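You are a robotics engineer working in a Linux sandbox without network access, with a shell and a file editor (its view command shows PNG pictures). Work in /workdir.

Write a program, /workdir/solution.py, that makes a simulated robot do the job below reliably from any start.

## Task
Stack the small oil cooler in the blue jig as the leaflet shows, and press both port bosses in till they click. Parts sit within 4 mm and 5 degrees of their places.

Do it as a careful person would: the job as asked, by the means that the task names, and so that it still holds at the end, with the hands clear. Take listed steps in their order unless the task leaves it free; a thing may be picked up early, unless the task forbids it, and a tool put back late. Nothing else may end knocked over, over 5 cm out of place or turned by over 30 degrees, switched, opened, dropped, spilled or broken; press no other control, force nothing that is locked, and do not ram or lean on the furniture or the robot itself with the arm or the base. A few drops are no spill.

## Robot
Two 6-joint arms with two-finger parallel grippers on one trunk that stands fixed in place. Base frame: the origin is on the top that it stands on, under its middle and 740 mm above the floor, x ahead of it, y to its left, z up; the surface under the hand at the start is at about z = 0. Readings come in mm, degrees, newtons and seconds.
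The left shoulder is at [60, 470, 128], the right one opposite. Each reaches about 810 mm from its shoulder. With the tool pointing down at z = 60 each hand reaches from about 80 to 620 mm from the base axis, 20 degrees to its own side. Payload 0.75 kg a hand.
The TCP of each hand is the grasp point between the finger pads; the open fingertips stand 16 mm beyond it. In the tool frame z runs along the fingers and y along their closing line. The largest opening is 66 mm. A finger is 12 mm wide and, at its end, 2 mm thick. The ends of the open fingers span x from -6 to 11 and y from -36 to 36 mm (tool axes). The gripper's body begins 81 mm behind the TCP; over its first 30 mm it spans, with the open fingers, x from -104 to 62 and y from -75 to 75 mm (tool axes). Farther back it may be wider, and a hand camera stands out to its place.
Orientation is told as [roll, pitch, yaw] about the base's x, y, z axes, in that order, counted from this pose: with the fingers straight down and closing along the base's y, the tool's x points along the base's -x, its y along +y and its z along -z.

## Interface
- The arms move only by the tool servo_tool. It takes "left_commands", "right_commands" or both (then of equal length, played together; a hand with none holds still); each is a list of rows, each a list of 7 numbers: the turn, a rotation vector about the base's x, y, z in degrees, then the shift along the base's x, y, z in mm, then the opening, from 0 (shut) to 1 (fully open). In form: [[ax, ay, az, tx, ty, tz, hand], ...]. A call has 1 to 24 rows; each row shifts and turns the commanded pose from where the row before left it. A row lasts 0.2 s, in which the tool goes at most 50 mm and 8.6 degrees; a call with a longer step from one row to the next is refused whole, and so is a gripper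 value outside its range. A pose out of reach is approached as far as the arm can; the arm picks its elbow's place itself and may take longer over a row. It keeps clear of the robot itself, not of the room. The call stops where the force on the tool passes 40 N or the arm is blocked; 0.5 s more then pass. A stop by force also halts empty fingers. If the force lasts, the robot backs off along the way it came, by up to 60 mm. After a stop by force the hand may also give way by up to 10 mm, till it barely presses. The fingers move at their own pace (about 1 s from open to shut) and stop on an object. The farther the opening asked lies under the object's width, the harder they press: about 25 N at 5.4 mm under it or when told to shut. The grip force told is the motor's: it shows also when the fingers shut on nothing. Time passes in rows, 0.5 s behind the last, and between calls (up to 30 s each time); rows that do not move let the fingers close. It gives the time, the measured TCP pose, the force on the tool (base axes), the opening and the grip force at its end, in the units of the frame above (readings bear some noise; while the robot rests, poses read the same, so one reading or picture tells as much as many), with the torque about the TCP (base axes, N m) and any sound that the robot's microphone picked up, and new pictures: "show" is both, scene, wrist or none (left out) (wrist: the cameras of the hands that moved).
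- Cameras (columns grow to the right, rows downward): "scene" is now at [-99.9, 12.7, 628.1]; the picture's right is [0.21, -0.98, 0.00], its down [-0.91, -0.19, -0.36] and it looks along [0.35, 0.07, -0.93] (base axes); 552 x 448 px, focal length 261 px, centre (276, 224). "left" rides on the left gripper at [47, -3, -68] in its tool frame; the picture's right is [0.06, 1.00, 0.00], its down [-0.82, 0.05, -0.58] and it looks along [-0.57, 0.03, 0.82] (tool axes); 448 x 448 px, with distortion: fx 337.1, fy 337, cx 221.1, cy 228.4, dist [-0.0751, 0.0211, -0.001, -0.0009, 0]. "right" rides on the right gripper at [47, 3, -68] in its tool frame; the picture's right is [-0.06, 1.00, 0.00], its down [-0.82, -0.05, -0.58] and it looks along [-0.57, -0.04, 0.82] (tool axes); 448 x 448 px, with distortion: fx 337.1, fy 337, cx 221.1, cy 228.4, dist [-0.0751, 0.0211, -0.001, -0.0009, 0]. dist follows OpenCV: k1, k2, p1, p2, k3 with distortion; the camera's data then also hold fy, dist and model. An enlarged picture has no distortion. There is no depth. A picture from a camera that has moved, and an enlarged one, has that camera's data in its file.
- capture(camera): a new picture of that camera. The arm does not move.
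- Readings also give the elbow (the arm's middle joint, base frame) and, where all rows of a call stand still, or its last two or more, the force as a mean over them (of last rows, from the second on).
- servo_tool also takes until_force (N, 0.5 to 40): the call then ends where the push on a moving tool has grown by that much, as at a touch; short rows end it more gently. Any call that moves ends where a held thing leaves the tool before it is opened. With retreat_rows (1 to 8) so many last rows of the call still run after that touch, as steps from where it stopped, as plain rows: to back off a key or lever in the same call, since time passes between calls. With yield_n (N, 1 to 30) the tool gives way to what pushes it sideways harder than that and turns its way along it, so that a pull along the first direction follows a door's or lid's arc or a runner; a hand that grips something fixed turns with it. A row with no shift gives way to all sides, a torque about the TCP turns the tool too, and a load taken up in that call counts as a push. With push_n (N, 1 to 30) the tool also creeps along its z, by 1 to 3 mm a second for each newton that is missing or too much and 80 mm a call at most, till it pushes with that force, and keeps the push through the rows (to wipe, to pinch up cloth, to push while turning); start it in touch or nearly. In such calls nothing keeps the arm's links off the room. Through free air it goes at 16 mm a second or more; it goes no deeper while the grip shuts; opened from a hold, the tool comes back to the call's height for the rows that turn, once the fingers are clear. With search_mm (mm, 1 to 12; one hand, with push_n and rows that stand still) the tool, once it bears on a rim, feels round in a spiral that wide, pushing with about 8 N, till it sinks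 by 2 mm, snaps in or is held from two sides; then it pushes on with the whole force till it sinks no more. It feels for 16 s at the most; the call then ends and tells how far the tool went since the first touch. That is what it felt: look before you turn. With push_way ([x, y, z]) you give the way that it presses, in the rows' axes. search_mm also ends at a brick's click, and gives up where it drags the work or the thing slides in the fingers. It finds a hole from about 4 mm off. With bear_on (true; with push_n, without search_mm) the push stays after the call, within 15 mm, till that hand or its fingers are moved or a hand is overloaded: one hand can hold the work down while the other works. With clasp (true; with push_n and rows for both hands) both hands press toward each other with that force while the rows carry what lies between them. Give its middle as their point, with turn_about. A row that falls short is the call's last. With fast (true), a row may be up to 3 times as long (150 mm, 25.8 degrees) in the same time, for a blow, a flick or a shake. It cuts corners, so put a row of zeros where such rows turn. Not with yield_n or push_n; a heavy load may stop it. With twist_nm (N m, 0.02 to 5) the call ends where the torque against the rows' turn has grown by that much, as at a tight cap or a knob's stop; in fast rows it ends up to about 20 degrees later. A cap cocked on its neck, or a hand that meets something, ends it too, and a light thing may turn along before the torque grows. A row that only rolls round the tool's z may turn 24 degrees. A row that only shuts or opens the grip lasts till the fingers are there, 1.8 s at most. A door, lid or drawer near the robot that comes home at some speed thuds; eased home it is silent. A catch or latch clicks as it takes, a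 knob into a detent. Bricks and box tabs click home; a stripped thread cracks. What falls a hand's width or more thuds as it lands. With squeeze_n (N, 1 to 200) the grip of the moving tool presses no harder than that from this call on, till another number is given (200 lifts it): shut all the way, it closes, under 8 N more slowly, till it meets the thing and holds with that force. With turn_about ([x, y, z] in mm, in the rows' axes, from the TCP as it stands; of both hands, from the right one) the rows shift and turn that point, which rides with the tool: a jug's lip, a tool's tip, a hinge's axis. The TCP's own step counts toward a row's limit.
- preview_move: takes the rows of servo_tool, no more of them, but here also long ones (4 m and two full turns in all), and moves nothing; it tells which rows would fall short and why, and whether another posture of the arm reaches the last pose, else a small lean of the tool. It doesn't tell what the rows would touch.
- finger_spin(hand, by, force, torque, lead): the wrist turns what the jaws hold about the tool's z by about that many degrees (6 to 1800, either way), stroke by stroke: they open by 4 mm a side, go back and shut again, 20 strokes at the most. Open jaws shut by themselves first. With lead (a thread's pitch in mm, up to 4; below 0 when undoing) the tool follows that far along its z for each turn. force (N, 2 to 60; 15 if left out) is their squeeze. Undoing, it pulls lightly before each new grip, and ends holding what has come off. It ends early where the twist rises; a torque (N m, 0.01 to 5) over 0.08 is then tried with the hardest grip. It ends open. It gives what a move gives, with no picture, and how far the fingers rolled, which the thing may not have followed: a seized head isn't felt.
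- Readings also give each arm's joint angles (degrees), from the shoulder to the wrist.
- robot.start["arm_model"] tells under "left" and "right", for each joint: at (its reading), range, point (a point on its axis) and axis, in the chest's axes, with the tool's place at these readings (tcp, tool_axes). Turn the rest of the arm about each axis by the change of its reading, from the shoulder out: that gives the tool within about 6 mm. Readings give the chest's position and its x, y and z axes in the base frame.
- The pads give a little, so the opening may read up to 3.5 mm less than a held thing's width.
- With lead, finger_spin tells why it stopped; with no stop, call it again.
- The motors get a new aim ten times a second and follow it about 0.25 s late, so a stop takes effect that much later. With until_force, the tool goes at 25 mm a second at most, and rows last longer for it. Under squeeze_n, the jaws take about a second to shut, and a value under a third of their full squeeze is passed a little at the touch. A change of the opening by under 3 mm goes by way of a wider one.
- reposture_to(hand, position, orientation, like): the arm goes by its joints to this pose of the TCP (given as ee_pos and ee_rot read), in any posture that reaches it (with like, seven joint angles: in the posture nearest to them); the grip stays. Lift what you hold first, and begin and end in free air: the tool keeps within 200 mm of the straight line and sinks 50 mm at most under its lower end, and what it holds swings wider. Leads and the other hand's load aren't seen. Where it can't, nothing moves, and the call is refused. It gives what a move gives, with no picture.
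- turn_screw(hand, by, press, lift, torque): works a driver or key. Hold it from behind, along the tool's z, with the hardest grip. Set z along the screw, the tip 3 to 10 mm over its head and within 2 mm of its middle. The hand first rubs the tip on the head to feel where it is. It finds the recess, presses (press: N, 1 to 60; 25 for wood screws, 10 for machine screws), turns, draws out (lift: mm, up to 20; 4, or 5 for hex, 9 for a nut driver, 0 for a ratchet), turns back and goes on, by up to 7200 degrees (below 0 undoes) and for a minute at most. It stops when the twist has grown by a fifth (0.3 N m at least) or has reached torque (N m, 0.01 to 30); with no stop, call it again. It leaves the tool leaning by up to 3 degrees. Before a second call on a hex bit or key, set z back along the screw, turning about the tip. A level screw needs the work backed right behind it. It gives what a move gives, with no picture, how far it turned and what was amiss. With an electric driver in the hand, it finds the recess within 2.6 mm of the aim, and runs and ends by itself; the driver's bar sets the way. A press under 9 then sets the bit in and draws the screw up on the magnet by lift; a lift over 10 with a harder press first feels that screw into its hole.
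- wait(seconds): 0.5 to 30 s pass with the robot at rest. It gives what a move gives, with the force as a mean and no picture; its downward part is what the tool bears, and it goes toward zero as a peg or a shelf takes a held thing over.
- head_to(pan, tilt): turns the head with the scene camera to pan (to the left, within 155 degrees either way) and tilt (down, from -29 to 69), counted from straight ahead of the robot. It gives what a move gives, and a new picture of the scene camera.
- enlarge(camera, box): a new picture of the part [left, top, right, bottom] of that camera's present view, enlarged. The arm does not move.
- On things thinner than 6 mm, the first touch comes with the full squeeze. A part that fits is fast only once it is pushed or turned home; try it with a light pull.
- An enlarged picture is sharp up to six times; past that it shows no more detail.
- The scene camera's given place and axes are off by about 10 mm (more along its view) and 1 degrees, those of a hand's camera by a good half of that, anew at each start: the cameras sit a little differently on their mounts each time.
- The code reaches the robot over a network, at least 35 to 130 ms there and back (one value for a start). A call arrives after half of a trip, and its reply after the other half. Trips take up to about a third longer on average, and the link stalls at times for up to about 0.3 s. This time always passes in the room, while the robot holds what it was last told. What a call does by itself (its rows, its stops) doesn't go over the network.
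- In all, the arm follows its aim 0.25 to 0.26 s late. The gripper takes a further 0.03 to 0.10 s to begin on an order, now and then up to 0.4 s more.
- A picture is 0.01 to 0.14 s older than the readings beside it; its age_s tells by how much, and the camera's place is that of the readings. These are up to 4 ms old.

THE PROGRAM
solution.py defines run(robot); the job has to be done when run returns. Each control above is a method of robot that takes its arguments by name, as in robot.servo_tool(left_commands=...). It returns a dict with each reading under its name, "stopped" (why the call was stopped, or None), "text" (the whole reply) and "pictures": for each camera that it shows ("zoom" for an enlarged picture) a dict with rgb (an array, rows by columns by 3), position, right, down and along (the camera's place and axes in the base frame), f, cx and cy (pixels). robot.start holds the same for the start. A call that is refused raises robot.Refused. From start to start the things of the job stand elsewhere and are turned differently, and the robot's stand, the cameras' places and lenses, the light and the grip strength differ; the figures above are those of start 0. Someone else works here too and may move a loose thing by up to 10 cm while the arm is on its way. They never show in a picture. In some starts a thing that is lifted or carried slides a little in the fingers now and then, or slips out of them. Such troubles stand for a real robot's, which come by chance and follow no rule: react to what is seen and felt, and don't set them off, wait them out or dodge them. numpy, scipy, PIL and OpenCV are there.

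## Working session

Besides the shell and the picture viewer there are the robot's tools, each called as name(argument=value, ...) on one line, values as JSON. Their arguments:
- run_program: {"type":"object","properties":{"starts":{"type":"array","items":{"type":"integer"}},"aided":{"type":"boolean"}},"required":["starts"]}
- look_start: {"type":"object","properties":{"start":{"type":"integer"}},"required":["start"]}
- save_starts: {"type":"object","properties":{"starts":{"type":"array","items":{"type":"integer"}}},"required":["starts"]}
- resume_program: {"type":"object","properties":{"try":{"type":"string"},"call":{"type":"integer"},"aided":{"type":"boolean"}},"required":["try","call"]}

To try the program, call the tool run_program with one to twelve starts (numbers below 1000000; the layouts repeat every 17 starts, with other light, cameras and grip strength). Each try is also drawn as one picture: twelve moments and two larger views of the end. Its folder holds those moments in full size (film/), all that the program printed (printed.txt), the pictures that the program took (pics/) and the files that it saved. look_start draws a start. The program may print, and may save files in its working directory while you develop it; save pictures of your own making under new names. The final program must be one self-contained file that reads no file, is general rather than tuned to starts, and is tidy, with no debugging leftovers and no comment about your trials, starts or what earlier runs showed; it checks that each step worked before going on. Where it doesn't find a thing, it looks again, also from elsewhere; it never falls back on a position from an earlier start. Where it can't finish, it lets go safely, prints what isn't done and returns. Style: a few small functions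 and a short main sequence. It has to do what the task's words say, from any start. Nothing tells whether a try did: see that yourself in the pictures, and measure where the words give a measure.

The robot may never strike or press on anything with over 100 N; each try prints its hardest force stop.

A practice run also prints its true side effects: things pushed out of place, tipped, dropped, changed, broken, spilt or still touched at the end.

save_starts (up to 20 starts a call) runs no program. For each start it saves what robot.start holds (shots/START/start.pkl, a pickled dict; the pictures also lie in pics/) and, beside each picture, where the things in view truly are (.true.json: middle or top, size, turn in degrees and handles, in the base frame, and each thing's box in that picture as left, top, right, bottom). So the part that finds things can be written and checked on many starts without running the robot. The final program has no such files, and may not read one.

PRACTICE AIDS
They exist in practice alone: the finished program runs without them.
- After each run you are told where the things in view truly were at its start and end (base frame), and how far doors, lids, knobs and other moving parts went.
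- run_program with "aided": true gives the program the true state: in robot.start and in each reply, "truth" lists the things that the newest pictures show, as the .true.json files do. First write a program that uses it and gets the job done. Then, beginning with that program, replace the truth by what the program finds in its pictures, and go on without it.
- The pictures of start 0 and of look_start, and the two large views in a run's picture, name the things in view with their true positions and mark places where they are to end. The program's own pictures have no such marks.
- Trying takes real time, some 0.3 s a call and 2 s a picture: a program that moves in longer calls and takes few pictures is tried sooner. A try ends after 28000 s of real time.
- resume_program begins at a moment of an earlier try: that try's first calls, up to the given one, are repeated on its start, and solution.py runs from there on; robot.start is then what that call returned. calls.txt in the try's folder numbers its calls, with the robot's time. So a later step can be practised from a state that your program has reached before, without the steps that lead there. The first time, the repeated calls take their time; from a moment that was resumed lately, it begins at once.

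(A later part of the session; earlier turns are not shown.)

View /workdir/runs/047_start126/film.png

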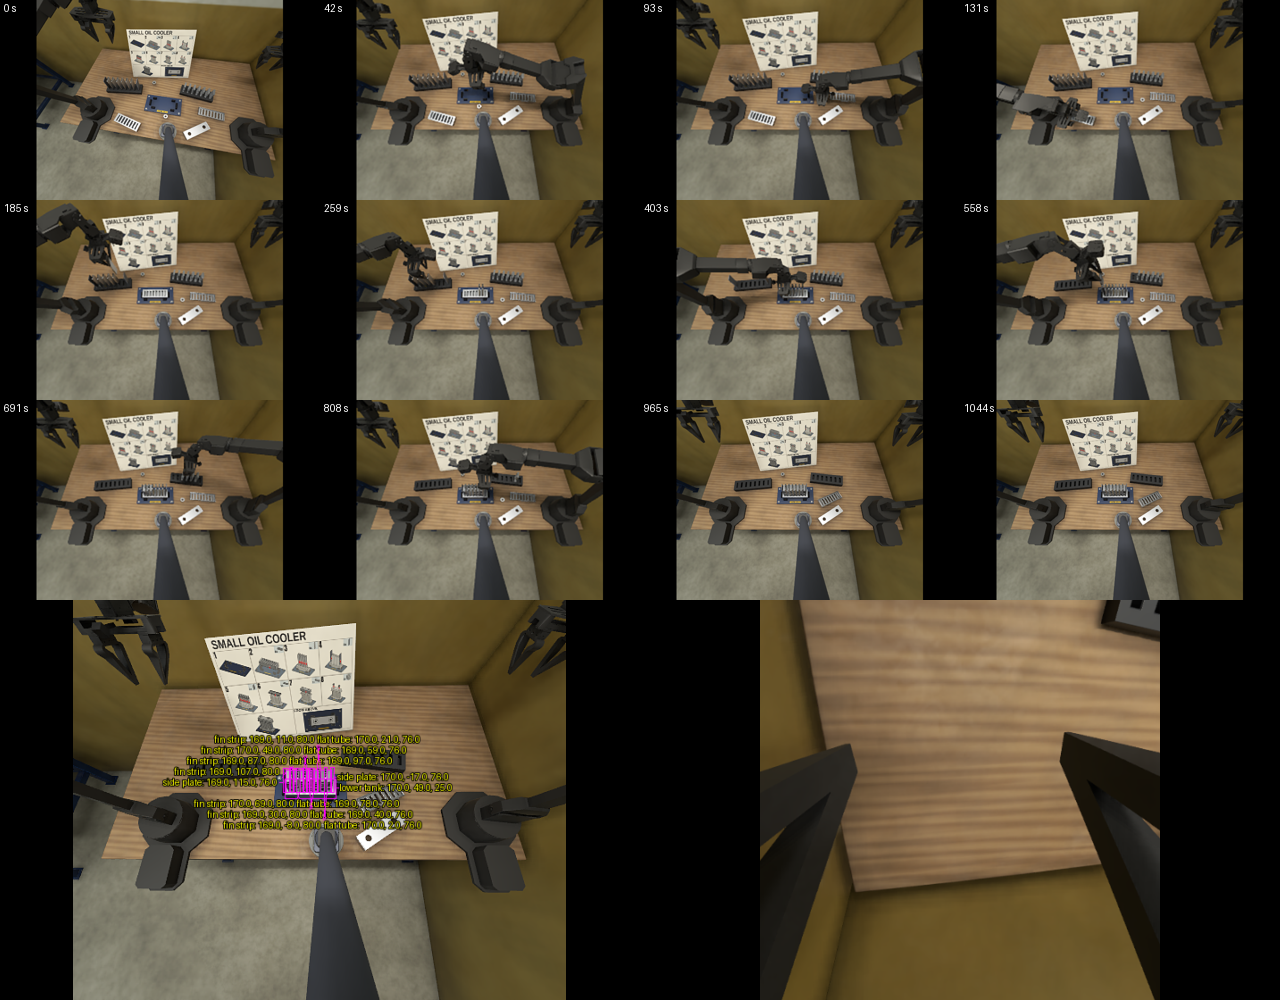

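```bash
cd /workdir && wc -l src/*.py solution.py && cat src/i_act.py
```

```text
    70 src/a_geom.py
   261 src/b_vision.py
   180 src/c_parts.py
   183 src/d_arm.py
    82 src/e_find.py
    98 src/f_hand.py
   159 src/g_bench.py
   188 src/h_plan.py
   323 src/i_act.py
   234 src/j_main.py
    20 src/x_ctl.py
    50 src/x_dbg.py
    26 src/x_exp.py
     8 src/x_res.py
    16 src/x_side.py
  1828 solution.py
  3726 total


# ---------------------------------------------------------------- looking and picking

def park(bench, hand):
    hand.opening = FULL_GAP
    if not hand.parked:
        travel(bench, hand, pose(320, 0.96 * hand.points[0, 1], 260, ry=15) @ DOWN)
    hand.parked = True


def stand_back(bench, hand):
    """Takes the hand out of the head camera's view of the jig."""
    roll = hand.joints[5]
    joints = hand.joints_for(pose(290, 0.64 * hand.points[0, 1], 275) @ DOWN)
    travel(bench, hand, hand.tool_at(np.r_[joints[:5], roll]))


def tie(hand, thing, share, seen, least):
    """Ties the hand's readings to a thing that its camera has seen at some pose."""
    if share < (0.35 if thing.shape in (JIG, TUBE_RACK, FIN_RACK) or is_tipped(thing.pose) else least):
        raise Trouble(f"the {hand.side} hand does not see the {thing.name} where it was")
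    hand.correct(seen, thing.pose)


def sight_in(bench, hand, thing, view, about, spread):
    """Ties the hand more finely to a thing and all in it; spread is how far off the pose about may be."""
    seen, share, _ = bench.fit_group(thing, view, hand.solids() + FEET, about, spread)
    tie(hand, thing, share, seen @ inv(about) @ thing.pose, 0.62)


def look_at(bench, hand, point, yaw, size):
    """Takes the hand to where its camera sees a thing of some size at a point; gives the picture."""
    for turn, pitch, distance in itertools.product((0, 35, -35, 180), (-10, 0, -25, 15, -40), (2.3, 2.9)):
        sight = hand.eye[:3, 3] + (distance + size / 400) * (TIP - hand.eye[:3, 3])
        tool = pose(*point, rz=yaw + turn) @ pose(ry=-pitch) @ DOWN @ pose(*-sight)
        joints = posture(hand, tool)
        if (joints is not None and clearance(apply(tool, hand.outside()), ROBOT + bench.solids()) > 25
                and reachable(hand, joints, joints, 0)):
            hand.opening = FULL_GAP
            travel(bench, hand, tool)
            return hand.view()
    return None


def visit(bench, hand, thing, yaw):
    """Ties the hand to a thing by a view of the whole of it, unless it has been there before."""
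    if hand.work_at(thing):
        return
    shape = bench.outline(thing)
    middle = apply(thing.pose, (0, 0, shape.edges[:, 2].mean()))
    nearer = middle + 0.35 * shape.size[0] * unit((hand.points[0] - middle) * (1, 1, 0))
    view = look_at(bench, hand, middle, yaw, shape.size[0]) or look_at(bench, hand, nearer, yaw, shape.size[0])
    if not view:
        raise Trouble(f"the {hand.side} hand gets no view of the {thing.name}")
    solids = hand.solids() + FEET + bench.solids(thing)
    if is_tipped(thing.pose):
        middle = apply(thing.pose, RING)
        share, m = locate_boss(view, middle, pose(*-middle[:2]) @ thing.pose, solids)
        return tie(hand, thing, share, pose(*apply(m, (0, 0, middle[2])) - middle) @ thing.pose, 0.55)
    span = 40 if thing in bench.loose else 55
    tilt = 0.3 if thing in bench.racks else 3       # a rack's narrow base tells little of a tilt; what stands in it does
    tie(hand, thing, *locate(shape, thing.pose, [view], span, 8, solids, (8, tilt, tilt), lifts=(-12, 0, 12)), 0.5)
    if shape is not thing.shape:
        view.camera = hand.tool @ hand.eye
        sight_in(bench, hand, thing, view, raised(thing.pose, shape.size[2]), (4, 4, 5, 2, 2, 1))


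def slide_out(bench, thing):
    """The shortest slide that frees a part which lies close in at an arm's base."""
    def cost(shift):
        corners = apply(thing.pose, thing.shape.corners) + shift
        near = np.linalg.norm(corners[:, None, :2] - BASES, axis=2).min()
        return np.linalg.norm(shift) + 5 * max(0, 128 - near) + 5 * max(0, 6 - clearance(corners, bench.solids(thing)))

    if thing.rack or thing.pose[2, 3] > 5:
        return np.zeros(3)
    return min(cloud(range(-48, 49, 8), range(-48, 49, 8), [0]), key=cost)


def pick(bench, way):
    thing, hand, base = way.thing, way.hand, way.thing.rack or way.thing
    thing.tried.append(way)
    hand.opening = FULL_GAP
    visit(bench, hand, base, yaw_of(thing.pose))
    tool, slide, slant = thing.pose @ way.grasp @ leaning(way.lean), slide_out(bench, thing), not thing.rack
    top = level(thing.pose, apply(thing.pose, thing.shape.corners)[:, 2].max())
    far, middling, near = (backed(tool, top[2, 3] - apply(tool, TIP)[2] + gap, slant) for gap in (45, 18, 6))
    travel(bench, hand, far)
    hand.move(middling)
    view = hand.view(apply(top, cloud((-35, 35), (-35, 35), [0])) if thing.shape is BOSS else None)
    sight_in(bench, hand, base, view, top, (5, 5, 4, 1, 1, 2))
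    hand.opening = opening_for(thing.shape)
    hand.move(near, 60)
    hand.settle(near, TIP, (1.5, 1.5, 4, 1, 1, 1))
    hand.approach(tool, 60)
    hand.settle(tool, TIP, (1, 1, 1.2, 0.8, 0.8, 0.8))
    hand.grip(0)
    dbg(hand, 'gripped')
    if not hand.grips(thing):
        raise Trouble(f"the fingers missed the {thing.name}")
    before, lift = thing.pose, lift_for(thing)
    hand.thing, thing.home = thing, (thing.rack, thing.local if thing.rack else pose(*slide) @ before)
    hand.hold = inv(hand.tool @ leaning(-way.lean)) @ before
    thing.lay(None)
    if slide.any():
        hand.move(pose(*slide[:2], 2) @ hand.tool, 40, free=False)
    track = hand.straight(raised(hand.tool, 28), 50)
    hand.follow(track + hand.straight(backed(hand.tool, lift, slant), 150, track[-1]))
    dbg(hand, 'lifted')
    see_held(bench, hand, close_view(hand), GRIPPED, SUNK)


# ---------------------------------------------------------------- placing

# How far a part may shift and turn in the fingers; only a strip is long enough to be held still once it has sunk.
STEADY, ROCKED, GRIPPED = (1, 0.5, 1, 0.5, 1, 0.5), (1.5, 0.5, 1.5, 0.5, 3, 0.5), (2, 1, 2, 1, 2.5, 1)
SLIPS = TURNED, SLID, SUNK = (2, 1, 2.3, 1, 5, 9), (4, 1, 5, 1, 3, 3), (3, 1, 5, 1, 3, 3)
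NUDGES = np.array(2 * [(0, 0), (0, 0), (-0.7, -0.8), (0.7, 0.8), (-0.7, 0.8), (0.7, -0.8)])     # the aim's offset at each try
SKID = np.array([0.8, 0])       # how far the soft arm gives, away from its camera, as a boss touches down


def see_held(bench, hand, view, *spreads):
    """Measures how the part sits in the fingers, by wider searches where the first fits badly; gives the covariance."""
    thing, pads = hand.thing, pose(*apply(inv(hand.hold), PAD))
    guess, eye, solids = hand.load @ pads, apply(inv(hand.load), view.camera[:3, 3]), hand.solids() + bench.solids()
    best, lead, doubt = 0.35, 0.06, covariance(spreads[0])
    for spread, shape in itertools.product(spreads, thing.shape.twins):
        if best < 0.75 and (spread != SUNK or isinstance(shape, Strip)):
            edges, own = moved(inv(pads), shape.outline(eye)), [s @ pads for s in shape.solids]
            m, share, left = fit(edges, guess @ pose(z=-16 * (spread == SUNK)), view, solids, own, spread)
            share -= 0.1 * shape.belied(m @ inv(pads), view, solids)
            if share > best + lead:
                best, doubt, thing.shape = share, left, shape
                lead = 0 if spread in SLIPS and isinstance(shape, Strip) else 0.06
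                hand.hold = inv(hand.tool) @ shape.sharpen(m @ inv(pads), view)
    lever = np.eye(6)
    lever[:3, 3:] = np.cross(np.eye(3), pads[:3, 3]) * DEG
    return lever @ doubt @ lever.T


def close_view(hand):
    """The hand's picture, enlarged to the held part and what is next to it."""
    shape = hand.thing.shape
    return hand.view(apply(hand.load, shape.corners + (24, 10, 0) * np.sign(shape.corners)))


def measure(bench, hand, spread, slips=()):
    """Finds where the held part is over its place, by the hand's camera and, where it can tell, by the head's."""
    view, small = hand.view(), hand.thing.shape in (FIN, TURNED_FIN, BOSS)
    least = ROCKED if slips and hand.thing.shape is BOSS else STEADY
    doubt = see_held(bench, hand, close_view(hand) if small else view, least, *slips)
    shape, load = hand.thing.shape, hand.load
    seen, share, rest = bench.fit_group(bench.cover if shape is BOSS else hand.place, view,
                                        hand.solids() + [s @ inv(load) for s in shape.solids], load, spread)
    if share > 0.35:
        hand.correct(seen, load)
    if small or hand.place is not bench.jig:
        return
    doubt += (rest if share > 0.35 else covariance(spread)) + covariance((0.4, 0.4, 0.4, 0.2, 0.2, 0.2))
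    load, view = hand.load, bench.zoom_on(shape, hand.load, 25 if shape is COVER else 15)
    seen, share, _ = fit(shape.outline(apply(inv(load), view.camera[:3, 3])), load, view,
                         hand.solids(True) + bench.solids(), shape.solids, doubt)
    if share > 0.45 and abs(offset(load, seen)[3:]).max() > 3:      # so large a turn can only be one in the fingers
        hand.hold = inv(hand.tool) @ seen
    elif share > 0.45:
        hand.correct(load, seen)
    if shape is COVER:
        blocking = hand.solids(True) + [s @ inv(hand.load) for s in shape.solids]
        seen, share, _ = bench.fit_group(bench.header, view, blocking, bench.header.pose, (2, 1, 0.1, 0.1, 0.1, 0.4))
        if share > 0.5:
            bench.header.lay(seen, bench.jig)


def align(bench, hand, goal):
    """Brings the held part to the pose that goal gives, measuring anew till it is seen there."""
    allowed = np.array((1, 1, 2, 0.9, 0.9, 1.2))
    for _ in range(4):
        hand.settle(goal() @ inv(hand.hold), hand.hold[:3, 3], 0.75 * allowed)
        measure(bench, hand, (1.2, 1.2, 1, 0.4, 0.4, 0.4))
        dbg(hand, 'hover', goal())
        if abs(offset(hand.load, goal()) / allowed).max() < 1:
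            break


def lower(hand, seat, height, speed=25):
    """Lowers the held part to a height over its seat; gives the height that it has got to."""
    hand.approach(raised(seat, height) @ inv(hand.hold), speed, free=False)
    dbg(hand, f'lowered {height}', seat)
    return (hand.load - seat)[2, 3]


def has_landed(hand, seat, height):
    """Whether the hand bears on something, short of a height over the seat."""
    return (hand.load - seat)[2, 3] > height + 2.5 and hand.reply[hand.side + "_wrist_force"][2] > 7


def make_flush(hand, seat, height, allowed):
    """Brings a fin flush with its neighbours at a height; tells whether the hand hangs free there."""
    for _ in range(5):
        if has_landed(hand, seat, height):
            return False
        hand.settle(raised(seat, height) @ inv(hand.hold), hand.hold[:3, 3] + (0, 0, -40), allowed, 1)
    return not has_landed(hand, seat, height)


def ease_home(hand, seat):
    """Takes a fin the last of the way down, or till a finger lands on its neighbour; let go, it slides home.

    The fingers may hug the neighbours by now, so the fin is not drawn out again, whatever stops the hand.
    """
    with contextlib.suppress(Trouble):
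        if make_flush(hand, seat, 20, (0.7, 1.2, 4, 1, 1, 2)):
            lower(hand, seat, -2, 40)
            if abs(apply(inv(seat), hand.load[:3, 3])[1]) > 1.3 and not has_landed(hand, seat, 3):
                lower(hand, seat, 4)
                make_flush(hand, seat, 4, (0.9, 4, 4, 2, 2, 3))
    dbg(hand, 'eased', seat)


def enter(hand, seat, entry, nudge):
    """Feeds the part into its seat by stages; tells whether it got home."""
    if lower(hand, seat @ pose(*nudge), entry - 14) > max(entry - 6, 1.4):
        return False
    if not isinstance(hand.thing.shape, Fin):
        return lower(hand, seat @ pose(*nudge), -2, 40) < 8
    if lower(hand, seat, 20, 50) > 35:
        return False
    ease_home(hand, seat)
    return True


def has_clicked(hand):
    """Whether a boss was heard to snap in, and not to pop out again."""
    return hand.sounds.rfind("snap") > hand.sounds.rfind("pop")


def press_in(hand, seat):
    """Feels lightly for a boss's port, and presses it home once it has entered; tells whether it stays there."""
    entered = SPIGOT - 0.7
    if any(lower(hand, seat @ pose(-back), 2.5) < entered for back in (0, 1.2, 2.4)):
        seat = seat @ pose(apply(inv(seat), hand.load[:3, 3])[0].clip(-1.2, 0))
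        for height in (0, -5, -9, -13):
            if has_clicked(hand) or lower(hand, seat, height) > entered:
                break
    if has_clicked(hand):
        hand.grip(opening_for(BOSS))
    if hand.opening and not has_clicked(hand):
        hand.grip(0)
    return has_clicked(hand)


def let_go(hand, m, rack, clear):
    """Leaves the held part at a pose, and draws the fingers up to a height."""
    hand.grip(opening_for(hand.thing.shape))
    hand.thing.lay(m, rack)
    hand.thing = None
    if not rack:
        hand.move(hand.tool @ pose(z=-20), 40, free=False)
    hand.move(raised(hand.tool, clear - apply(hand.tool, TIP)[2]), 80)


def place(bench, hand, step, turn, height):
    """Carries the held part to a height over its seat, sets it in, and lets go."""
    thing, base = hand.thing, step.support.rack or step.support

    def seat(above=0.0, nudge=(0, 0)):
        return step.support.pose @ step.seat @ pose(rz=turn) @ pose(*nudge, above)

    hand.work_at(base)
    hand.sounds = ""
    over = seat(height - seat()[2, 3])
    travel(bench, hand, over @ inv(hand.hold))
    dbg(hand, 'over', over)
    see_held(bench, hand, close_view(hand), STEADY, *SLIPS)
    hand.settle(over @ inv(hand.hold), hand.hold[:3, 3], (2.5, 2.5, 4, 2, 2, 2))
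    # A boss would hide its port, so it first hovers beside it.
    aside = 22 * (thing.shape is BOSS) * unit(-hand.tool[:3, 0] * (1, 1, 0))
    for attempt, nudge in enumerate(NUDGES - SKID * (thing.shape is BOSS)):
        hand.move(pose(*aside) @ seat(step.entry + 14) @ inv(hand.hold))
        measure(bench, hand, (4, 4, 3, 1.2, 1.2, 1.5), SLIPS if attempt else ())
        dbg(hand, 'first', seat(step.entry + 14))
        hand.move(seat(step.entry + 4, nudge) @ inv(hand.hold), 60)
        align(bench, hand, lambda: seat(step.entry + 4, nudge))
        if not hand.grips(thing):
            raise Trouble(f"the {thing.name} has left the fingers")
        if press_in(hand, seat(0, nudge)) if thing.shape is BOSS else enter(hand, seat(), step.entry, nudge):
            return let_go(hand, seat(), base, seat(max(thing.shape.size[2], step.entry) + 20)[2, 3])
    raise Trouble(f"the {thing.name} does not go in")


def set_down(bench, hand, m):
    """Stands the held part on the table, feeling for it."""
    travel(bench, hand, raised(m, 60) @ inv(hand.hold))
    lower(hand, m, 14, 80)
    hand.settle(raised(m, 14) @ inv(hand.hold), hand.hold[:3, 3], (3, 3, 2, 1, 1, 3))
    for height in range(10, -15, -2):
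        if lower(hand, m, height) > height + 2.5 or hand.reply[hand.side + "_wrist_force"][2] > 9:
            break
    let_go(hand, pose(*(hand.load - m)[:2, 3]) @ m, None, hand.thing.shape.size[2] + 50)


def rides_on_rim(bench, seat, seen):
    """Whether an end of the upper tank shows to one side of the header's tray, as it does when it is up on the rim."""
    eye, ends = apply(inv(seat), bench.whole.camera[:3, 3]), (-COVER.size[0] / 2, COVER.size[0] / 2)
    return any(abs(on_table(inv(seat) @ seen @ pose(x), COVER.size[2], eye)[1, 3]) > 1.7 for x in ends)


def check(bench, hand, thing):
    """Makes sure that the part has stayed in its seat, and takes note of how a broad one lies."""
    stand_back(bench, hand)
    seat, seen = thing.pose, bench.shows(thing)
    if seen is None:
        park(bench, hand)
        seen = bench.shows(thing)
    if seen is None or thing.shape is BOSS and not has_clicked(hand):
        thing.lay(None)
        raise Trouble(f"the {thing.name} is not in its place")
    note(thing.name, 'placed', 1, twist(inv(seat) @ seen))
    if thing.shape in (TANK, HEADER, COVER):
        thing.lay(level(seen, seat[2, 3]), bench.jig)
    if thing.shape is COVER and rides_on_rim(bench, seat, seen):
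        raise Trouble(f"the {thing.name} rides on the header plate's rim")
```

```bash
cd /workdir && cat src/j_main.py
```

```text
# ---------------------------------------------------------------- the job

# Parts to take one from, the thing that carries its seat, the seat on that, and the height of the seat's mouth.
Step = namedtuple("Step", "things support seat entry")
TRIES = 5


def steps(bench):
    """The leaflet's steps. Tubes go in from the right and fins from the left, away from the hand that brings them."""
    yield Step([bench.tank], bench.jig, pose(z=JIG_FLOOR), 16)
    left = np.sign(bench.tank.pose[1, 0])
    for things, places in ((bench.tubes, TUBE_SLOTS), (bench.plates, PLATE_SLOTS)):
        for x in places:
            yield Step(things, bench.tank, pose(left * x, 0, 30 - SLOT_DEPTH), SLOT_DEPTH)
    for x in FIN_GAPS:
        yield Step(bench.fins, bench.tank, pose(-left * x, 0, 30), 94)
    yield Step([bench.header], bench.tank, pose(z=110), 14)
    yield Step([bench.cover], bench.header, pose(z=HEADER_FLOOR), 6)
    bench.cover.shape = SEATED_COVER
    for x in PORTS:
        yield Step(bench.bosses, bench.cover, pose(x, 0, 32 - SPIGOT), SPIGOT)


def make_room(bench, hands, hand):
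    for other in hands:
        if other is not hand:
            park(bench, other)


def free_spots(bench, thing, stances, served):
    """Poses of a part in the clear and in one of some stances, the nearest first, at which served gives a way for it."""
    old, obstacles = thing.pose, ROBOT + bench.solids(thing)
    shifts = sorted(cloud(range(-20, 361, 25), range(-350, 351, 25), [0]),
                    key=lambda p: np.linalg.norm(p - old[:3, 3]) + 3 * max(0, 240 - np.linalg.norm(p[:2] - BASES, axis=1).min()))
    shifts = [p for p in shifts if clearance(apply(stances[0], thing.shape.corners) + p, obstacles) > 35]
    for shift, stance in itertools.product(shifts[:40:2], stances):
        thing.lay(pose(*shift) @ stance)
        good = served()
        thing.lay(old)
        if good:
            yield pose(*shift) @ stance


def move_aside(bench, hands, thing, served, stances=None):
    """Moves a part to a spot where it can be taken, by default upright; tells whether there was a way."""
    stances = stances or [pose(rz=yaw_of(thing.pose))]
    for spot in itertools.islice(free_spots(bench, thing, stances, served), 3 + 3 * len(stances)):
        way = choose(bench, hands, [thing], spot, 0)
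        if way:
            note('== aside', way.hand.side, thing.name, way.pitch, apply(way.grasp, PAD), way.lean, twist(thing.pose), twist(spot))
            make_room(bench, hands, way.hand)
            pick(bench, way)
            set_down(bench, way.hand, spot @ pose(rz=way.turn))
            thing.tried.clear()
            for hand in hands:
                hand.fixes.pop(thing, None)
            return True
    return False


def bring_out(bench, hands, thing, served):
    """Stands a part where served gives a way for it; a tipped boss may first need room, or to be laid on its side."""
    def can_turn_to(*stances):
        return lambda: any(choose(bench, hands, [thing], pose(*thing.pose[:2, 3]) @ stance, 0) for stance in stances)

    sides = [pose(rz=turn) @ ON_SIDE for turn in range(0, 360, 45)]
    for _ in range(3):
        if move_aside(bench, hands, thing, served) or not is_tipped(thing.pose):
            return
        if not (move_aside(bench, hands, thing, can_turn_to(UPRIGHT), sides)
                or move_aside(bench, hands, thing, can_turn_to(*sides), [UPSIDE_DOWN])):
            return


def fit_in(bench, hands, step):
    """Does one step of the leaflet. A part that an earlier try has left in the seat is checked; the upper tank is set anew."""
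    seat = step.support.pose @ step.seat
    there = [t for t in step.things if t.rack is bench.jig and np.linalg.norm((t.pose - seat)[:3, 3]) < 8]
    if there and there[0].shape is not COVER:
        return check(bench, there[0].tried[-1].hand, there[0])
    things = there or sorted([t for t in step.things if t.rack is not bench.jig], key=lambda t: t.pose[1, 3])

    def plan():
        return choose(bench, hands, things[::max(1, len(things) - 1)], seat, step.entry)

    way = plan()
    if not way and not things[0].rack:
        bring_out(bench, hands, things[0], plan)
        way = plan()
    if not way:
        raise Trouble(f"no hand can take the {things[0].name} to its place")
    note('==', way.thing.name, way.hand.side, float(way.pitch), apply(way.grasp, PAD), *way[4:])
    make_room(bench, hands, way.hand)
    pick(bench, way)
    place(bench, way.hand, step, way.turn, way.height)
    check(bench, way.hand, way.thing)


def way_when_stacked(bench, hands, boss):
    """Whether a boss would get to the ports once the stack stands."""
    later = copy.copy(bench)
    later.things = [bench.jig, bench.wall, bench.leaflet, *bench.racks, *bench.bosses, Thing("stack", STACK, HERE, bench.jig)]
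    return all(choose(later, hands, [boss], bench.jig.pose @ pose(x, 0, 160.1), SPIGOT) for x in PORTS)


def free_boss(bench, hands, boss):
    """Moves a boss away from where the stack would shut it in."""
    if not way_when_stacked(bench, hands, boss):
        bring_out(bench, hands, boss, lambda: way_when_stacked(bench, hands, boss))


def put_back(bench, hand):
    """Returns the held part to where it was taken from."""
    rack, m = hand.thing.home
    if rack:
        place(bench, hand, Step([], rack, m, rack.shape.size[2] - RACK_FLOOR), 0, 145)
    else:
        hand.work_at(hand.thing)
        set_down(bench, hand, m)


def free_hands(bench, hands):
    """Lifts the hands out of the work, puts back what they hold, and parks them."""
    for hand in hands:
        if hand.parked:
            continue
        if "out of reach" in hand.reply["text"]:
            back_off(hand)
        if not (hand.thing and hand.grips(hand.thing)):
            hand.thing = None
            hand.grip(FULL_GAP)
        lowest = apply(hand.tool, hand.outside())[:, 2].min()
        for rise in np.linspace(max(150 - lowest, 30), 0, 6):
            if posture(hand, raised(hand.tool, rise)) is not None:
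                hand.move(raised(hand.tool, rise), 80, free=False)
                break
        if hand.thing:
            put_back(bench, hand)
        park(bench, hand)


def search(bench, hands, missing):
    """Looks with the hands' cameras for things that the head camera did not find, first where they were last."""
    spots = [t.spot * (1, 1, 0) for t in missing if t.spot.any()] + list(cloud((40, 190, 330), (-320, -110, 110, 320), [0]))
    while missing and spots:
        spots.sort(key=lambda spot: -np.linalg.norm(spot - missing[0].spot))
        spot = spots.pop()
        hand = hands[int(spot[1] < 0)]
        make_room(bench, hands, hand)
        hand.work_at(bench.jig)
        view = look_at(bench, hand, spot, np.degrees(np.arctan2(*(spot - hand.points[0])[1::-1])), 200)
        if view:
            bench.find(missing, [view], hand.solids())
            for boss in [thing for thing in missing if thing.shape is BOSS]:
                bench.find_stance(boss, view, hand.solids())
            missing = [thing for thing in missing if thing.local is None]
    if missing:
        raise Trouble(f"the {missing[0].name} is nowhere to be seen")


def recover(bench, hands):
    """Frees the hands after a mishap, and looks anew for the parts."""
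    free_hands(bench, hands)
    if bench.jig.local is None:
        return
    loose = [t for t in bench.loose if not t.rack]
    for hand, thing in itertools.product(hands, loose + bench.racks):
        hand.work_at(bench.jig)
        hand.fixes.pop(thing, None)
    bench.find(loose, bench.overview())
    for boss in [thing for thing in loose if thing.shape is BOSS]:
        bench.find_stance(boss, bench.zoom(boss.spot + cloud((-110, 110), (-110, 110), [0])))
    search(bench, hands, [thing for thing in loose if thing.local is None])
    note('recovered', [twist(t.pose)[[0, 1, 5]] for t in loose])
    for thing in [t for t in bench.things if t.local is None and t.home[0]]:
        thing.rack, thing.local = thing.home
        if bench.shows(thing) is None:
            thing.lay(None)
            raise Trouble(f"the {thing.name} has fallen")


def persist(bench, hands, action, *what):
    """Does something, and after a mishap sorts things out and tries again."""
    for attempt in range(TRIES):
        try:
            if attempt:
                recover(bench, hands)
            return action(bench, hands, *what)
        except (Trouble, bench.robot.Refused) as trouble:
            note('!! trouble', trouble)
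            if attempt == TRIES - 1:
                raise


def get_bearings(bench, hands):
    """Finds everything on the table, and ties both hands to the empty jig."""
    for hand in hands:
        park(bench, hand)
        note(hand.find_fingers())
    missing = bench.survey()
    note('missing', [t.name for t in missing])
    note(*[f"{t.name}{twist(t.pose)[[0, 1, 5]].round()}" for t in bench.known() if not t.rack])
    for hand in hands:
        visit(bench, hand, bench.jig, 90 * -np.sign(hand.points[0, 1]))
        park(bench, hand)
    search(bench, hands, [thing for thing in missing if thing is not bench.leaflet])


def assemble(bench, hands):
    persist(bench, hands, get_bearings)
    for boss in bench.bosses:
        persist(bench, hands, free_boss, boss)
    for i, step in enumerate(steps(bench)):
        checkpoint(bench, hands, i)
        persist(bench, hands, fit_in, step)
    print("The cooler is stacked, and both bosses have clicked in.")
    note('ALL DONE')


def run(robot):
    bench = Bench(robot)
    hands = [Hand(robot, side, bench.wall) for side in ("left", "right")]
    try:
        assemble(bench, hands)
    except (Trouble, robot.Refused) as trouble:
        left = [t.name for t in bench.loose + bench.tubes + bench.plates + bench.fins if t.rack is not bench.jig]
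        print(f"Not finished: {trouble}. Not in place: {', '.join(left)}.")
    try:
        free_hands(bench, hands)
    except (Trouble, robot.Refused) as trouble:
        print(f"The hands are not parked: {trouble}.")
    bench.overview()
```

```bash
cd /workdir && cat src/e_find.py src/g_bench.py src/f_hand.py
```

```text
# ---------------------------------------------------------------- finding things

def level(m, z=0.0):
    return pose(m[0, 3], m[1, 3], z, rz=yaw_of(m))


def locate(shape, guess, views, span, turn, solids=(), spread=(3, 1, 1), cell=1.5, count=2, lifts=(0,)):
    """The best fit (share, pose) of a shape within span (mm) and turn (degrees) of a guess."""
    z = shape.edges[:, 2].mean()
    reach = np.hypot(*abs(shape.edges[:, :2]).max(0))
    step = min(8, 1.5 * cell / reach / DEG)
    turns = step * np.arange(-round(turn / step), round(turn / step) + 1) if len(shape.turns) > 1 else [0]
    fits = []
    for lift in lifts:
        start = pose(z=lift) @ guess
        plan = Plan(views, start[:2, 3], span + reach + np.ptp(shape.edges[:, 2]) + 5, start[2, 3] + z, cell, solids)
        fits += plan.search(shape.edges, start, span, turns, shape.solids, count, 6)

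    def worth(found):
        return found[0] - 0.006 * max(0, np.linalg.norm((found[1] - guess)[:2, 3]) - 25)

    return max((refine(shape.edges, start, views, solids, shape.solids, (9, 9, *spread, 4), blur=1.6 * cell)[1::-1]
                for _, start in sorted(fits, key=worth, reverse=True)[:count + 1]), key=worth)


def scan(shape, views, solids):
    """The likeliest places (share, pose) of a shape anywhere on the table."""
    low = shape.edges[shape.edges[:, 2] < 56]
    reach, found, starts = np.hypot(*shape.size[:2]) / 2, [], []
    for middle in itertools.product((300, 560) if shape is LEAFLET else (40, 300), (-390, -130, 130, 390)):
        plan = Plan(views, middle, 160 + reach, low[:, 2].mean(), 3 if reach > 50 else 1.5, solids)
        found += plan.search(low, pose(*middle), 135, shape.turns, shape.solids, 3, 25)
    for _, m in sorted(found, key=lambda fit: -fit[0]):
        if all(np.linalg.norm(m[:3, 3] - other[:3, 3]) > 22 for other in starts):
            starts.append(m)
    fits = [locate(shape, m, views, 22, 4, solids, (8, 1.5, 1.5), count=1) for m in starts[:7]]
    seen = [len(views[-1].sight(moved(m, shape.edges), solids)[0]) / len(shape.edges) for _, m in fits]
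    return [(share * min(1, part / 0.4), m) for (share, m), part in zip(fits, seen)]


def is_tipped(m):
    return m[2, 2] < 0.9


def thinned(edges, flat):
    """Leaves out the samples that crowd on others where they show."""
    kept = []
    for i, point in enumerate(flat):
        if (np.linalg.norm(flat[kept] - point, axis=1) > 1.6).all():
            kept.append(i)
    return edges[kept]


def locate_boss(view, middle, stance, solids, turns=(0,)):
    """The best fit (share, level pose under it) of a boss in a stance, within 35 mm of a point."""
    plan, own = Plan([view], middle, 70, 14, 1.0, solids), [s @ inv(stance) for s in BOSS.solids]

    def outline(m):
        edges = moved(stance, BOSS.outline(apply(inv(m @ stance), plan.eye)))
        edges = edges[~hidden(edges[:, :3], apply(inv(m), plan.eye), own)]
        return thinned(edges, plan.onto(apply(m, edges[:, :3])))

    def weight(m):
        """Less for a boss that is partly hidden, or that is no greyer than what is around it."""
        inside = apply(m @ stance, np.vstack([circle(0, 0, z, 9.7, n=12)[:, :3] for z in (9, 15, 21)]))
        around = apply(m, circle(0, 0, 14, 26)[:, :3])
        seen = len(view.sight(moved(m, outline(m)), solids)[0]) / len(outline(m))
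        return seen * (1 if view.tint(inside) < 0.7 * view.tint(around) else 0.6)

    starts = [start for m in (pose(*middle[:2], rz=turn) for turn in turns)
              for start in plan.search(outline(m), m, 35, [0], own, 1 if len(turns) > 1 else 8, 6)]
    starts = sorted(starts, key=lambda start: -start[0] * weight(start[1]))[:4]
    fits = [refine(outline(m), m, [view], solids, own, (4, 4, 6, 1, 1, 8)) for _, m in starts]
    return max(((share * weight(m), m) for m, share, _ in fits), key=lambda found: found[0])


def overlap(shape, m, other, n):
    """Whether the middle strip of one footprint runs into another footprint."""
    strip = np.outer(np.linspace(-0.25, 0.25, 7), (shape.size[0], 0, 0))
    return (abs(apply(inv(level(n)) @ level(m), strip)[:, :2]) < other.size[:2] / 2).all(1).any()


# ---------------------------------------------------------------- the bench as the head camera sees it

BASES = np.array([(60, -470), (60, 470)])
FEET = [block(pose(*base), a, a, 0, z) for base in BASES for a, z in ((190, 12), (130, 160))]
PLINTH = [(161, 490, 8), (161, 428, 8), (102, 369, 0), (16, 369, 0), (-31, 416, 0)]      # the left base plate's inner rim
PLINTHS = Shape((200, 980, 8), [line(a, b, np.cross((0, 0, side), b - a), DARK, 5) for side in (1, -1)
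                                for rim in [np.array(PLINTH) * (1, side, 1)] for a, b in zip(rim, rim[1:])])
TRUNK_FOOT = block(HERE, 105, 105, 0, 30)
ROBOT = [*FEET, TRUNK_FOOT, block(HERE, 60, 60, 0, 900)]


class Thing:
    """A part with its last known pose; one that stands in a rack or in the jig keeps its pose within that."""

    def __init__(self, name, shape, local=None, rack=None):
        self.name, self.shape, self.local, self.rack = name, shape, local, rack
        self.home = rack, local     # where it was taken from
        self.spot = np.zeros(3)     # where it was last
        self.tried = []             # the ways of taking it that have not got it anywhere

    @property
    def pose(self):
        return self.rack.pose @ self.local if self.rack else self.local

    def lay(self, m, rack=None):
        self.local, self.rack = inv(rack.pose) @ m if rack else m, rack
        self.spot = self.spot if m is None else m[:3, 3]

    def solids(self):
        return [s @ inv(self.pose) for s in self.shape.solids]

    def outline(self, view):
        return moved(self.pose, self.shape.outline(apply(inv(self.pose), view.camera[:3, 3])))


class Bench:
    def __init__(self, robot):
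        self.robot, self.levelling = robot, HERE
        self.jig, self.leaflet = Thing("jig", JIG), Thing("leaflet", LEAFLET)
        self.wall = Thing("wall", WALL, pose(330, BASES[0, 1] - 150))       # taken to be close by till it is seen
        self.tank, self.header, self.cover = Thing("lower tank", TANK), Thing("header plate", HEADER), Thing("upper tank", COVER)
        self.bosses = [Thing(f"boss {i}", BOSS) for i in (1, 2)]
        self.racks = [Thing("tube rack", TUBE_RACK), Thing("fin rack", FIN_RACK)]
        self.tubes, self.plates, self.fins = (
            [Thing(f"{name} {i + 1}", shape, pose(x, 0, RACK_FLOOR), rack) for i, x in enumerate(places)]
            for name, shape, places, rack in (("tube", TUBE, RACK_TUBES, self.racks[0]),
                                              ("side plate", PLATE, RACK_PLATES, self.racks[0]),
                                              ("fin strip", FIN, RACK_FINS, self.racks[1])))
        self.loose = [self.tank, self.header, self.cover, *self.bosses]
        self.things = [self.jig, self.wall, self.leaflet, *self.loose, *self.racks, *self.tubes, *self.plates, *self.fins]
        self.whole = None

    def known(self, but=()):
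        """The things that stand at a known place, without some and what stands in those."""
        return [t for t in self.things if (t.rack or t).local is not None and t not in but and t.rack not in but]

    def solids(self, *but):
        return [s for t in self.known(but) for s in t.solids()]

    def group(self, thing):
        """A thing and what stands in it."""
        return [thing] + [t for t in self.things if t.rack is thing]

    def outline(self, thing):
        """The shape of a thing together with what stands in it."""
        items = [(t.shape, t.local) for t in self.group(thing)[1:]]
        return joined(thing.shape, items) if items else thing.shape

    def fit_group(self, thing, view, solids, about, spread):
        """Fits a thing with all in it, as moving with the pose about; gives what fit gives."""
        group = self.group(thing)
        edges = moved(inv(about), np.vstack([t.outline(view) for t in group]))
        return fit(edges, about, view, solids + self.solids(thing), [s @ about for t in group for s in t.solids()], spread)

    def levelled(self, picture):
        view = View(picture)
        view.camera = self.levelling @ view.camera
        return view

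    def zoom(self, points):
        return self.levelled(self.robot.enlarge(camera="scene", box=self.whole.box(points))["pictures"]["zoom"])

    def zoom_on(self, shape, m, margin=15):
        return self.zoom(apply(m, shape.corners + margin * np.sign(shape.corners - (0, 0, 1))))

    def overview(self):
        self.whole = self.levelled(self.robot.head_to(pan=0, tilt=69)["pictures"]["scene"])
        return [self.zoom(cloud((-110, 440), ys, [20])) for ys in ((-20, 490), (-490, 20))] + [self.whole]

    def find(self, things, views, solids=()):
        """Looks for the things all over the table; the best fits take their places first. Gives those not found."""
        shapes, solids = {thing: self.outline(thing) for thing in things}, [*solids, *FEET, *self.solids(*things)]
        fits, eye = {shape: scan(shape, views, solids) for shape in set(shapes.values())}, views[0].camera[:3, 3]
        for thing in things:
            thing.lay(None)
        for share, m, thing in sorted([(*fit, t) for t in things for fit in fits[shapes[t]]],
                                      key=lambda fit: (-fit[0], np.linalg.norm(fit[1][:3, 3] - fit[2].spot))):
            if thing.local is None and share > (0.45 if thing in self.racks else 0.68) and not any(
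                    overlap(thing.shape, m, t.shape, t.pose) or overlap(t.shape, t.pose, thing.shape, m)
                    for t in self.known([self.wall])):
                thing.lay(on_table(m, thing.shape.edges[:, 2].mean(), eye))
        return [thing for thing in things if thing.local is None]

    def find_stance(self, boss, view, solids=()):
        """Finds how a boss rests where it has been seen, or else anywhere around where it was last."""
        shifts = [0] if boss.local is not None else cloud((-70, 0, 70), (-70, 0, 70), [0])
        solids = [*solids, *FEET, TRUNK_FOOT, *self.solids(boss)]
        turns = [range(0, 360, 12 if abs(stance[2, 2]) < 0.9 else 360) for stance in STANCES]
        fits = [(*locate_boss(view, boss.spot + shift, stance, solids, its_turns), stance)
                for shift in shifts for stance, its_turns in zip(STANCES, turns)]
        note('stances', np.round(np.reshape([f[0] for f in fits], (-1, 4)).max(0) * 100))
        share, m, stance = max(fits, key=lambda fit: fit[0])
        if share > 0.56:
            boss.lay(on_table(m, 14, view.camera[:3, 3]) @ stance)

    def shows(self, thing):
        """Whether the head camera sees a part where it is taken to be; gives the pose that it sees, or None."""
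        shape, m = thing.shape, thing.pose
        view = self.zoom_on(shape, m)
        seen, share, _ = fit(shape.outline(apply(inv(m), view.camera[:3, 3])), m, view, self.solids(thing), shape.solids,
                             (2.5, 2.5, 0.5, 0.5, 1, 1))
        return seen if shape.shows(m, view, share) else None

    def find_wall(self, view):
        """The wall on the right stands where the table ends."""
        (score, m), = Plan([view], (330, -720), 330, 0, 3).search(WALL.edges, pose(330, -770), (3, 170), range(-6, 7), count=1)
        if score > 0.25:
            self.wall.lay(m)

    def realign(self, views, change):
        """Learns that all that the head camera shows is truly moved by change."""
        self.levelling = change @ self.levelling
        for view in views:
            view.camera = change @ view.camera

    def survey(self):
        """Levels the camera by the jig, centres it by the arms' base plates, and finds all else; gives what is missing."""
        views = self.overview()
        share, m = max(scan(JIG, views, []), key=lambda fit: fit[0])
        if share < 0.6:
            raise Trouble("the jig is nowhere to be seen")
        close = self.zoom(apply(m, JIG.corners * 1.1))
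        m = refine(JIG.edges, m, [close], own=JIG.solids, spread=(20, 20, 20, 1, 1, 5), prior=level(m, m[2, 3]))[0]
        self.realign(views, level(m) @ inv(m))
        share, plinths = locate(PLINTHS, HERE, views, 36, 3, spread=(3, 0.3, 0.05), cell=2.5)
        note('plinths', share, twist(plinths))
        change = inv(level(plinths)) if share > 0.4 else HERE
        self.realign(views, change)
        self.jig.lay(change @ level(m))
        self.find_wall(self.whole)
        return [thing for group in ([self.leaflet], self.loose, self.racks) for thing in self.find(group, views)]


def on_table(m, z, eye):
    """Slides a fitted pose along the line of sight to its point at height z, down onto the table."""
    point = apply(m, (0, 0, z))
    return pose(*(eye + (point - eye) * (z - eye[2]) / (point[2] - eye[2]))[:2], rz=yaw_of(m))


# ---------------------------------------------------------------- a hand with its camera

TIP, PAD = np.array([3.0, 0, 16]), np.array([3.0, 0, 11])
BODY = np.vstack([cloud((-20, -7, 7, 20), np.linspace(-76, 76, 9), (-68, -100)),                # rail
                  cloud((30, 40, 51, 62), (-9, 9), (-72, -84, -95)),                            # camera
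                  cloud(np.linspace(-108, -50, 6), (-23, 0, 23), (-85, -110, -135)),            # housing opposite it
                  cloud((-35, 0, 35), (-35, 0, 35), np.linspace(-120, -240, 7))])               # wrist


def finger_edges(gap):
    """The fingers' outline as their camera sees it, in the tool's axes."""
    edges = []
    for s in (-1, 1):
        near, outer, far = np.array([(8, s * gap / 2, 16), (8, s * (gap / 2 + 1.5), 16), (-1.9, s * gap / 2, 16)])
        edges += [line(outer, outer + (5.15, s * 11.7, -26), (0, s, 1), DARK, 1.5),
                  line(far, far + (-9.45, s * 2.65, -26), (-1, 0, 0), DARK, 1.5), line(near, far, (0, 0, 1), DARK, 1)]
    return np.vstack(edges)


def finger_solids(gap):
    return [np.array([[0, 0, 1, -16.5], [0, 0, -1, -70], [1, 0, 0.3, -13.3], [-1, 0, 0.4, -8.9],
                      [0, -s, 0, gap / 2 - 0.3], [0, s, 0.5, -gap / 2 - 10]]) for s in (-1, 1)]


def body_solids(gap):
    return ([block(HERE, 46, 156, -102, -66), block(pose(50), 26, 22, -97, -70), block(pose(-64), 92, 50, -137, -83),
             block(HERE, 72, 72, -260, -100)] + [block(pose(y=s * (gap / 2 + 13)), 62, 24, -66, -33) for s in (-1, 1)])


def finger_points(gap):
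    g = gap / 2
    return np.vstack([cloud((-2, 8), (-g - 2, g + 2), [16]), cloud((-12, 0, 14), (-g - 14, -g - 2, g + 2, g + 14), [-10]),
                      cloud((-30, -15, 0, 15, 30), (-g - 23, -g - 3, g + 3, g + 23), (-35, -55))])


class Hand(Arm):
    """An arm with its camera's pose in the tool (eye) and the thing that it holds, at the pose hold in the tool."""

    def __init__(self, robot, side, wall):
        super().__init__(robot, side)
        self.lens, self.wall = View(robot.start["pictures"][side]), wall
        self.eye = inv(self.tool) @ self.lens.camera
        self.thing, self.hold, self.place, self.fixes, self.parked = None, None, None, {}, False

    @property
    def load(self):
        """The pose of the held thing."""
        return self.tool @ self.hold

    def grips(self, thing):
        return abs(self.gap - thing.shape.size[1] + 1) < 4

    def lens_at(self, tool):
        """The camera as it would be aimed from a pose of the tool."""
        self.lens.camera = tool @ self.eye
        return self.lens

    def view(self, points=None):
        """A picture of the hand's camera, enlarged to some points if these are given."""
        lens = self.lens_at(self.tool)
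        if points is None:
            return View(self.robot.capture(camera=self.side)["pictures"][self.side], lens.camera)
        return View(self.robot.enlarge(camera=self.side, box=lens.box(points))["pictures"]["zoom"], lens.camera)

    def solids(self, whole=False):
        """The fingers, or the whole gripper, as things that hide others."""
        gap, back = self.gap + (2 if self.thing else 0), inv(self.tool)
        return [s @ back for s in finger_solids(gap) + (body_solids(gap) if whole else [])]

    def find_fingers(self):
        """Measures where the camera sits on the gripper, from the open fingers in its picture."""
        view, edges = self.view(), finger_edges(self.gap)
        view.camera = self.eye
        fits = [refine(edges, pose(*start), [view], spread=(8, 8, 8, 0.3, 0.3, 0.3), prior=HERE, blur=3)
                for start in cloud((-6, 0, 6), (-6, 0, 6), (-6, 6))]
        m, share, _ = max(fits, key=lambda found: found[1])
        if share > 0.75:
            self.eye = inv(m) @ self.eye
        return share > 0.75

    def work_at(self, place):
        """Takes up the corrections and the sag that were last found at this place; tells whether there are any."""
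        self.place = place
        if place in self.fixes:
            self.shift, self.bias, self.friction[:, 0] = self.fixes[place]
        return place in self.fixes

    def correct(self, seen, truth):
        super().correct(seen, truth)
        self.fixes[self.place] = self.shift, self.bias, self.friction[:, 0].copy()

    def outside(self):
        """Points on the gripper and on what it holds, in the tool's axes."""
        if not self.thing:
            return np.vstack([BODY, finger_points(self.opening)])
        return np.vstack([BODY, finger_points(self.gap), apply(self.hold, self.thing.shape.corners)])
```

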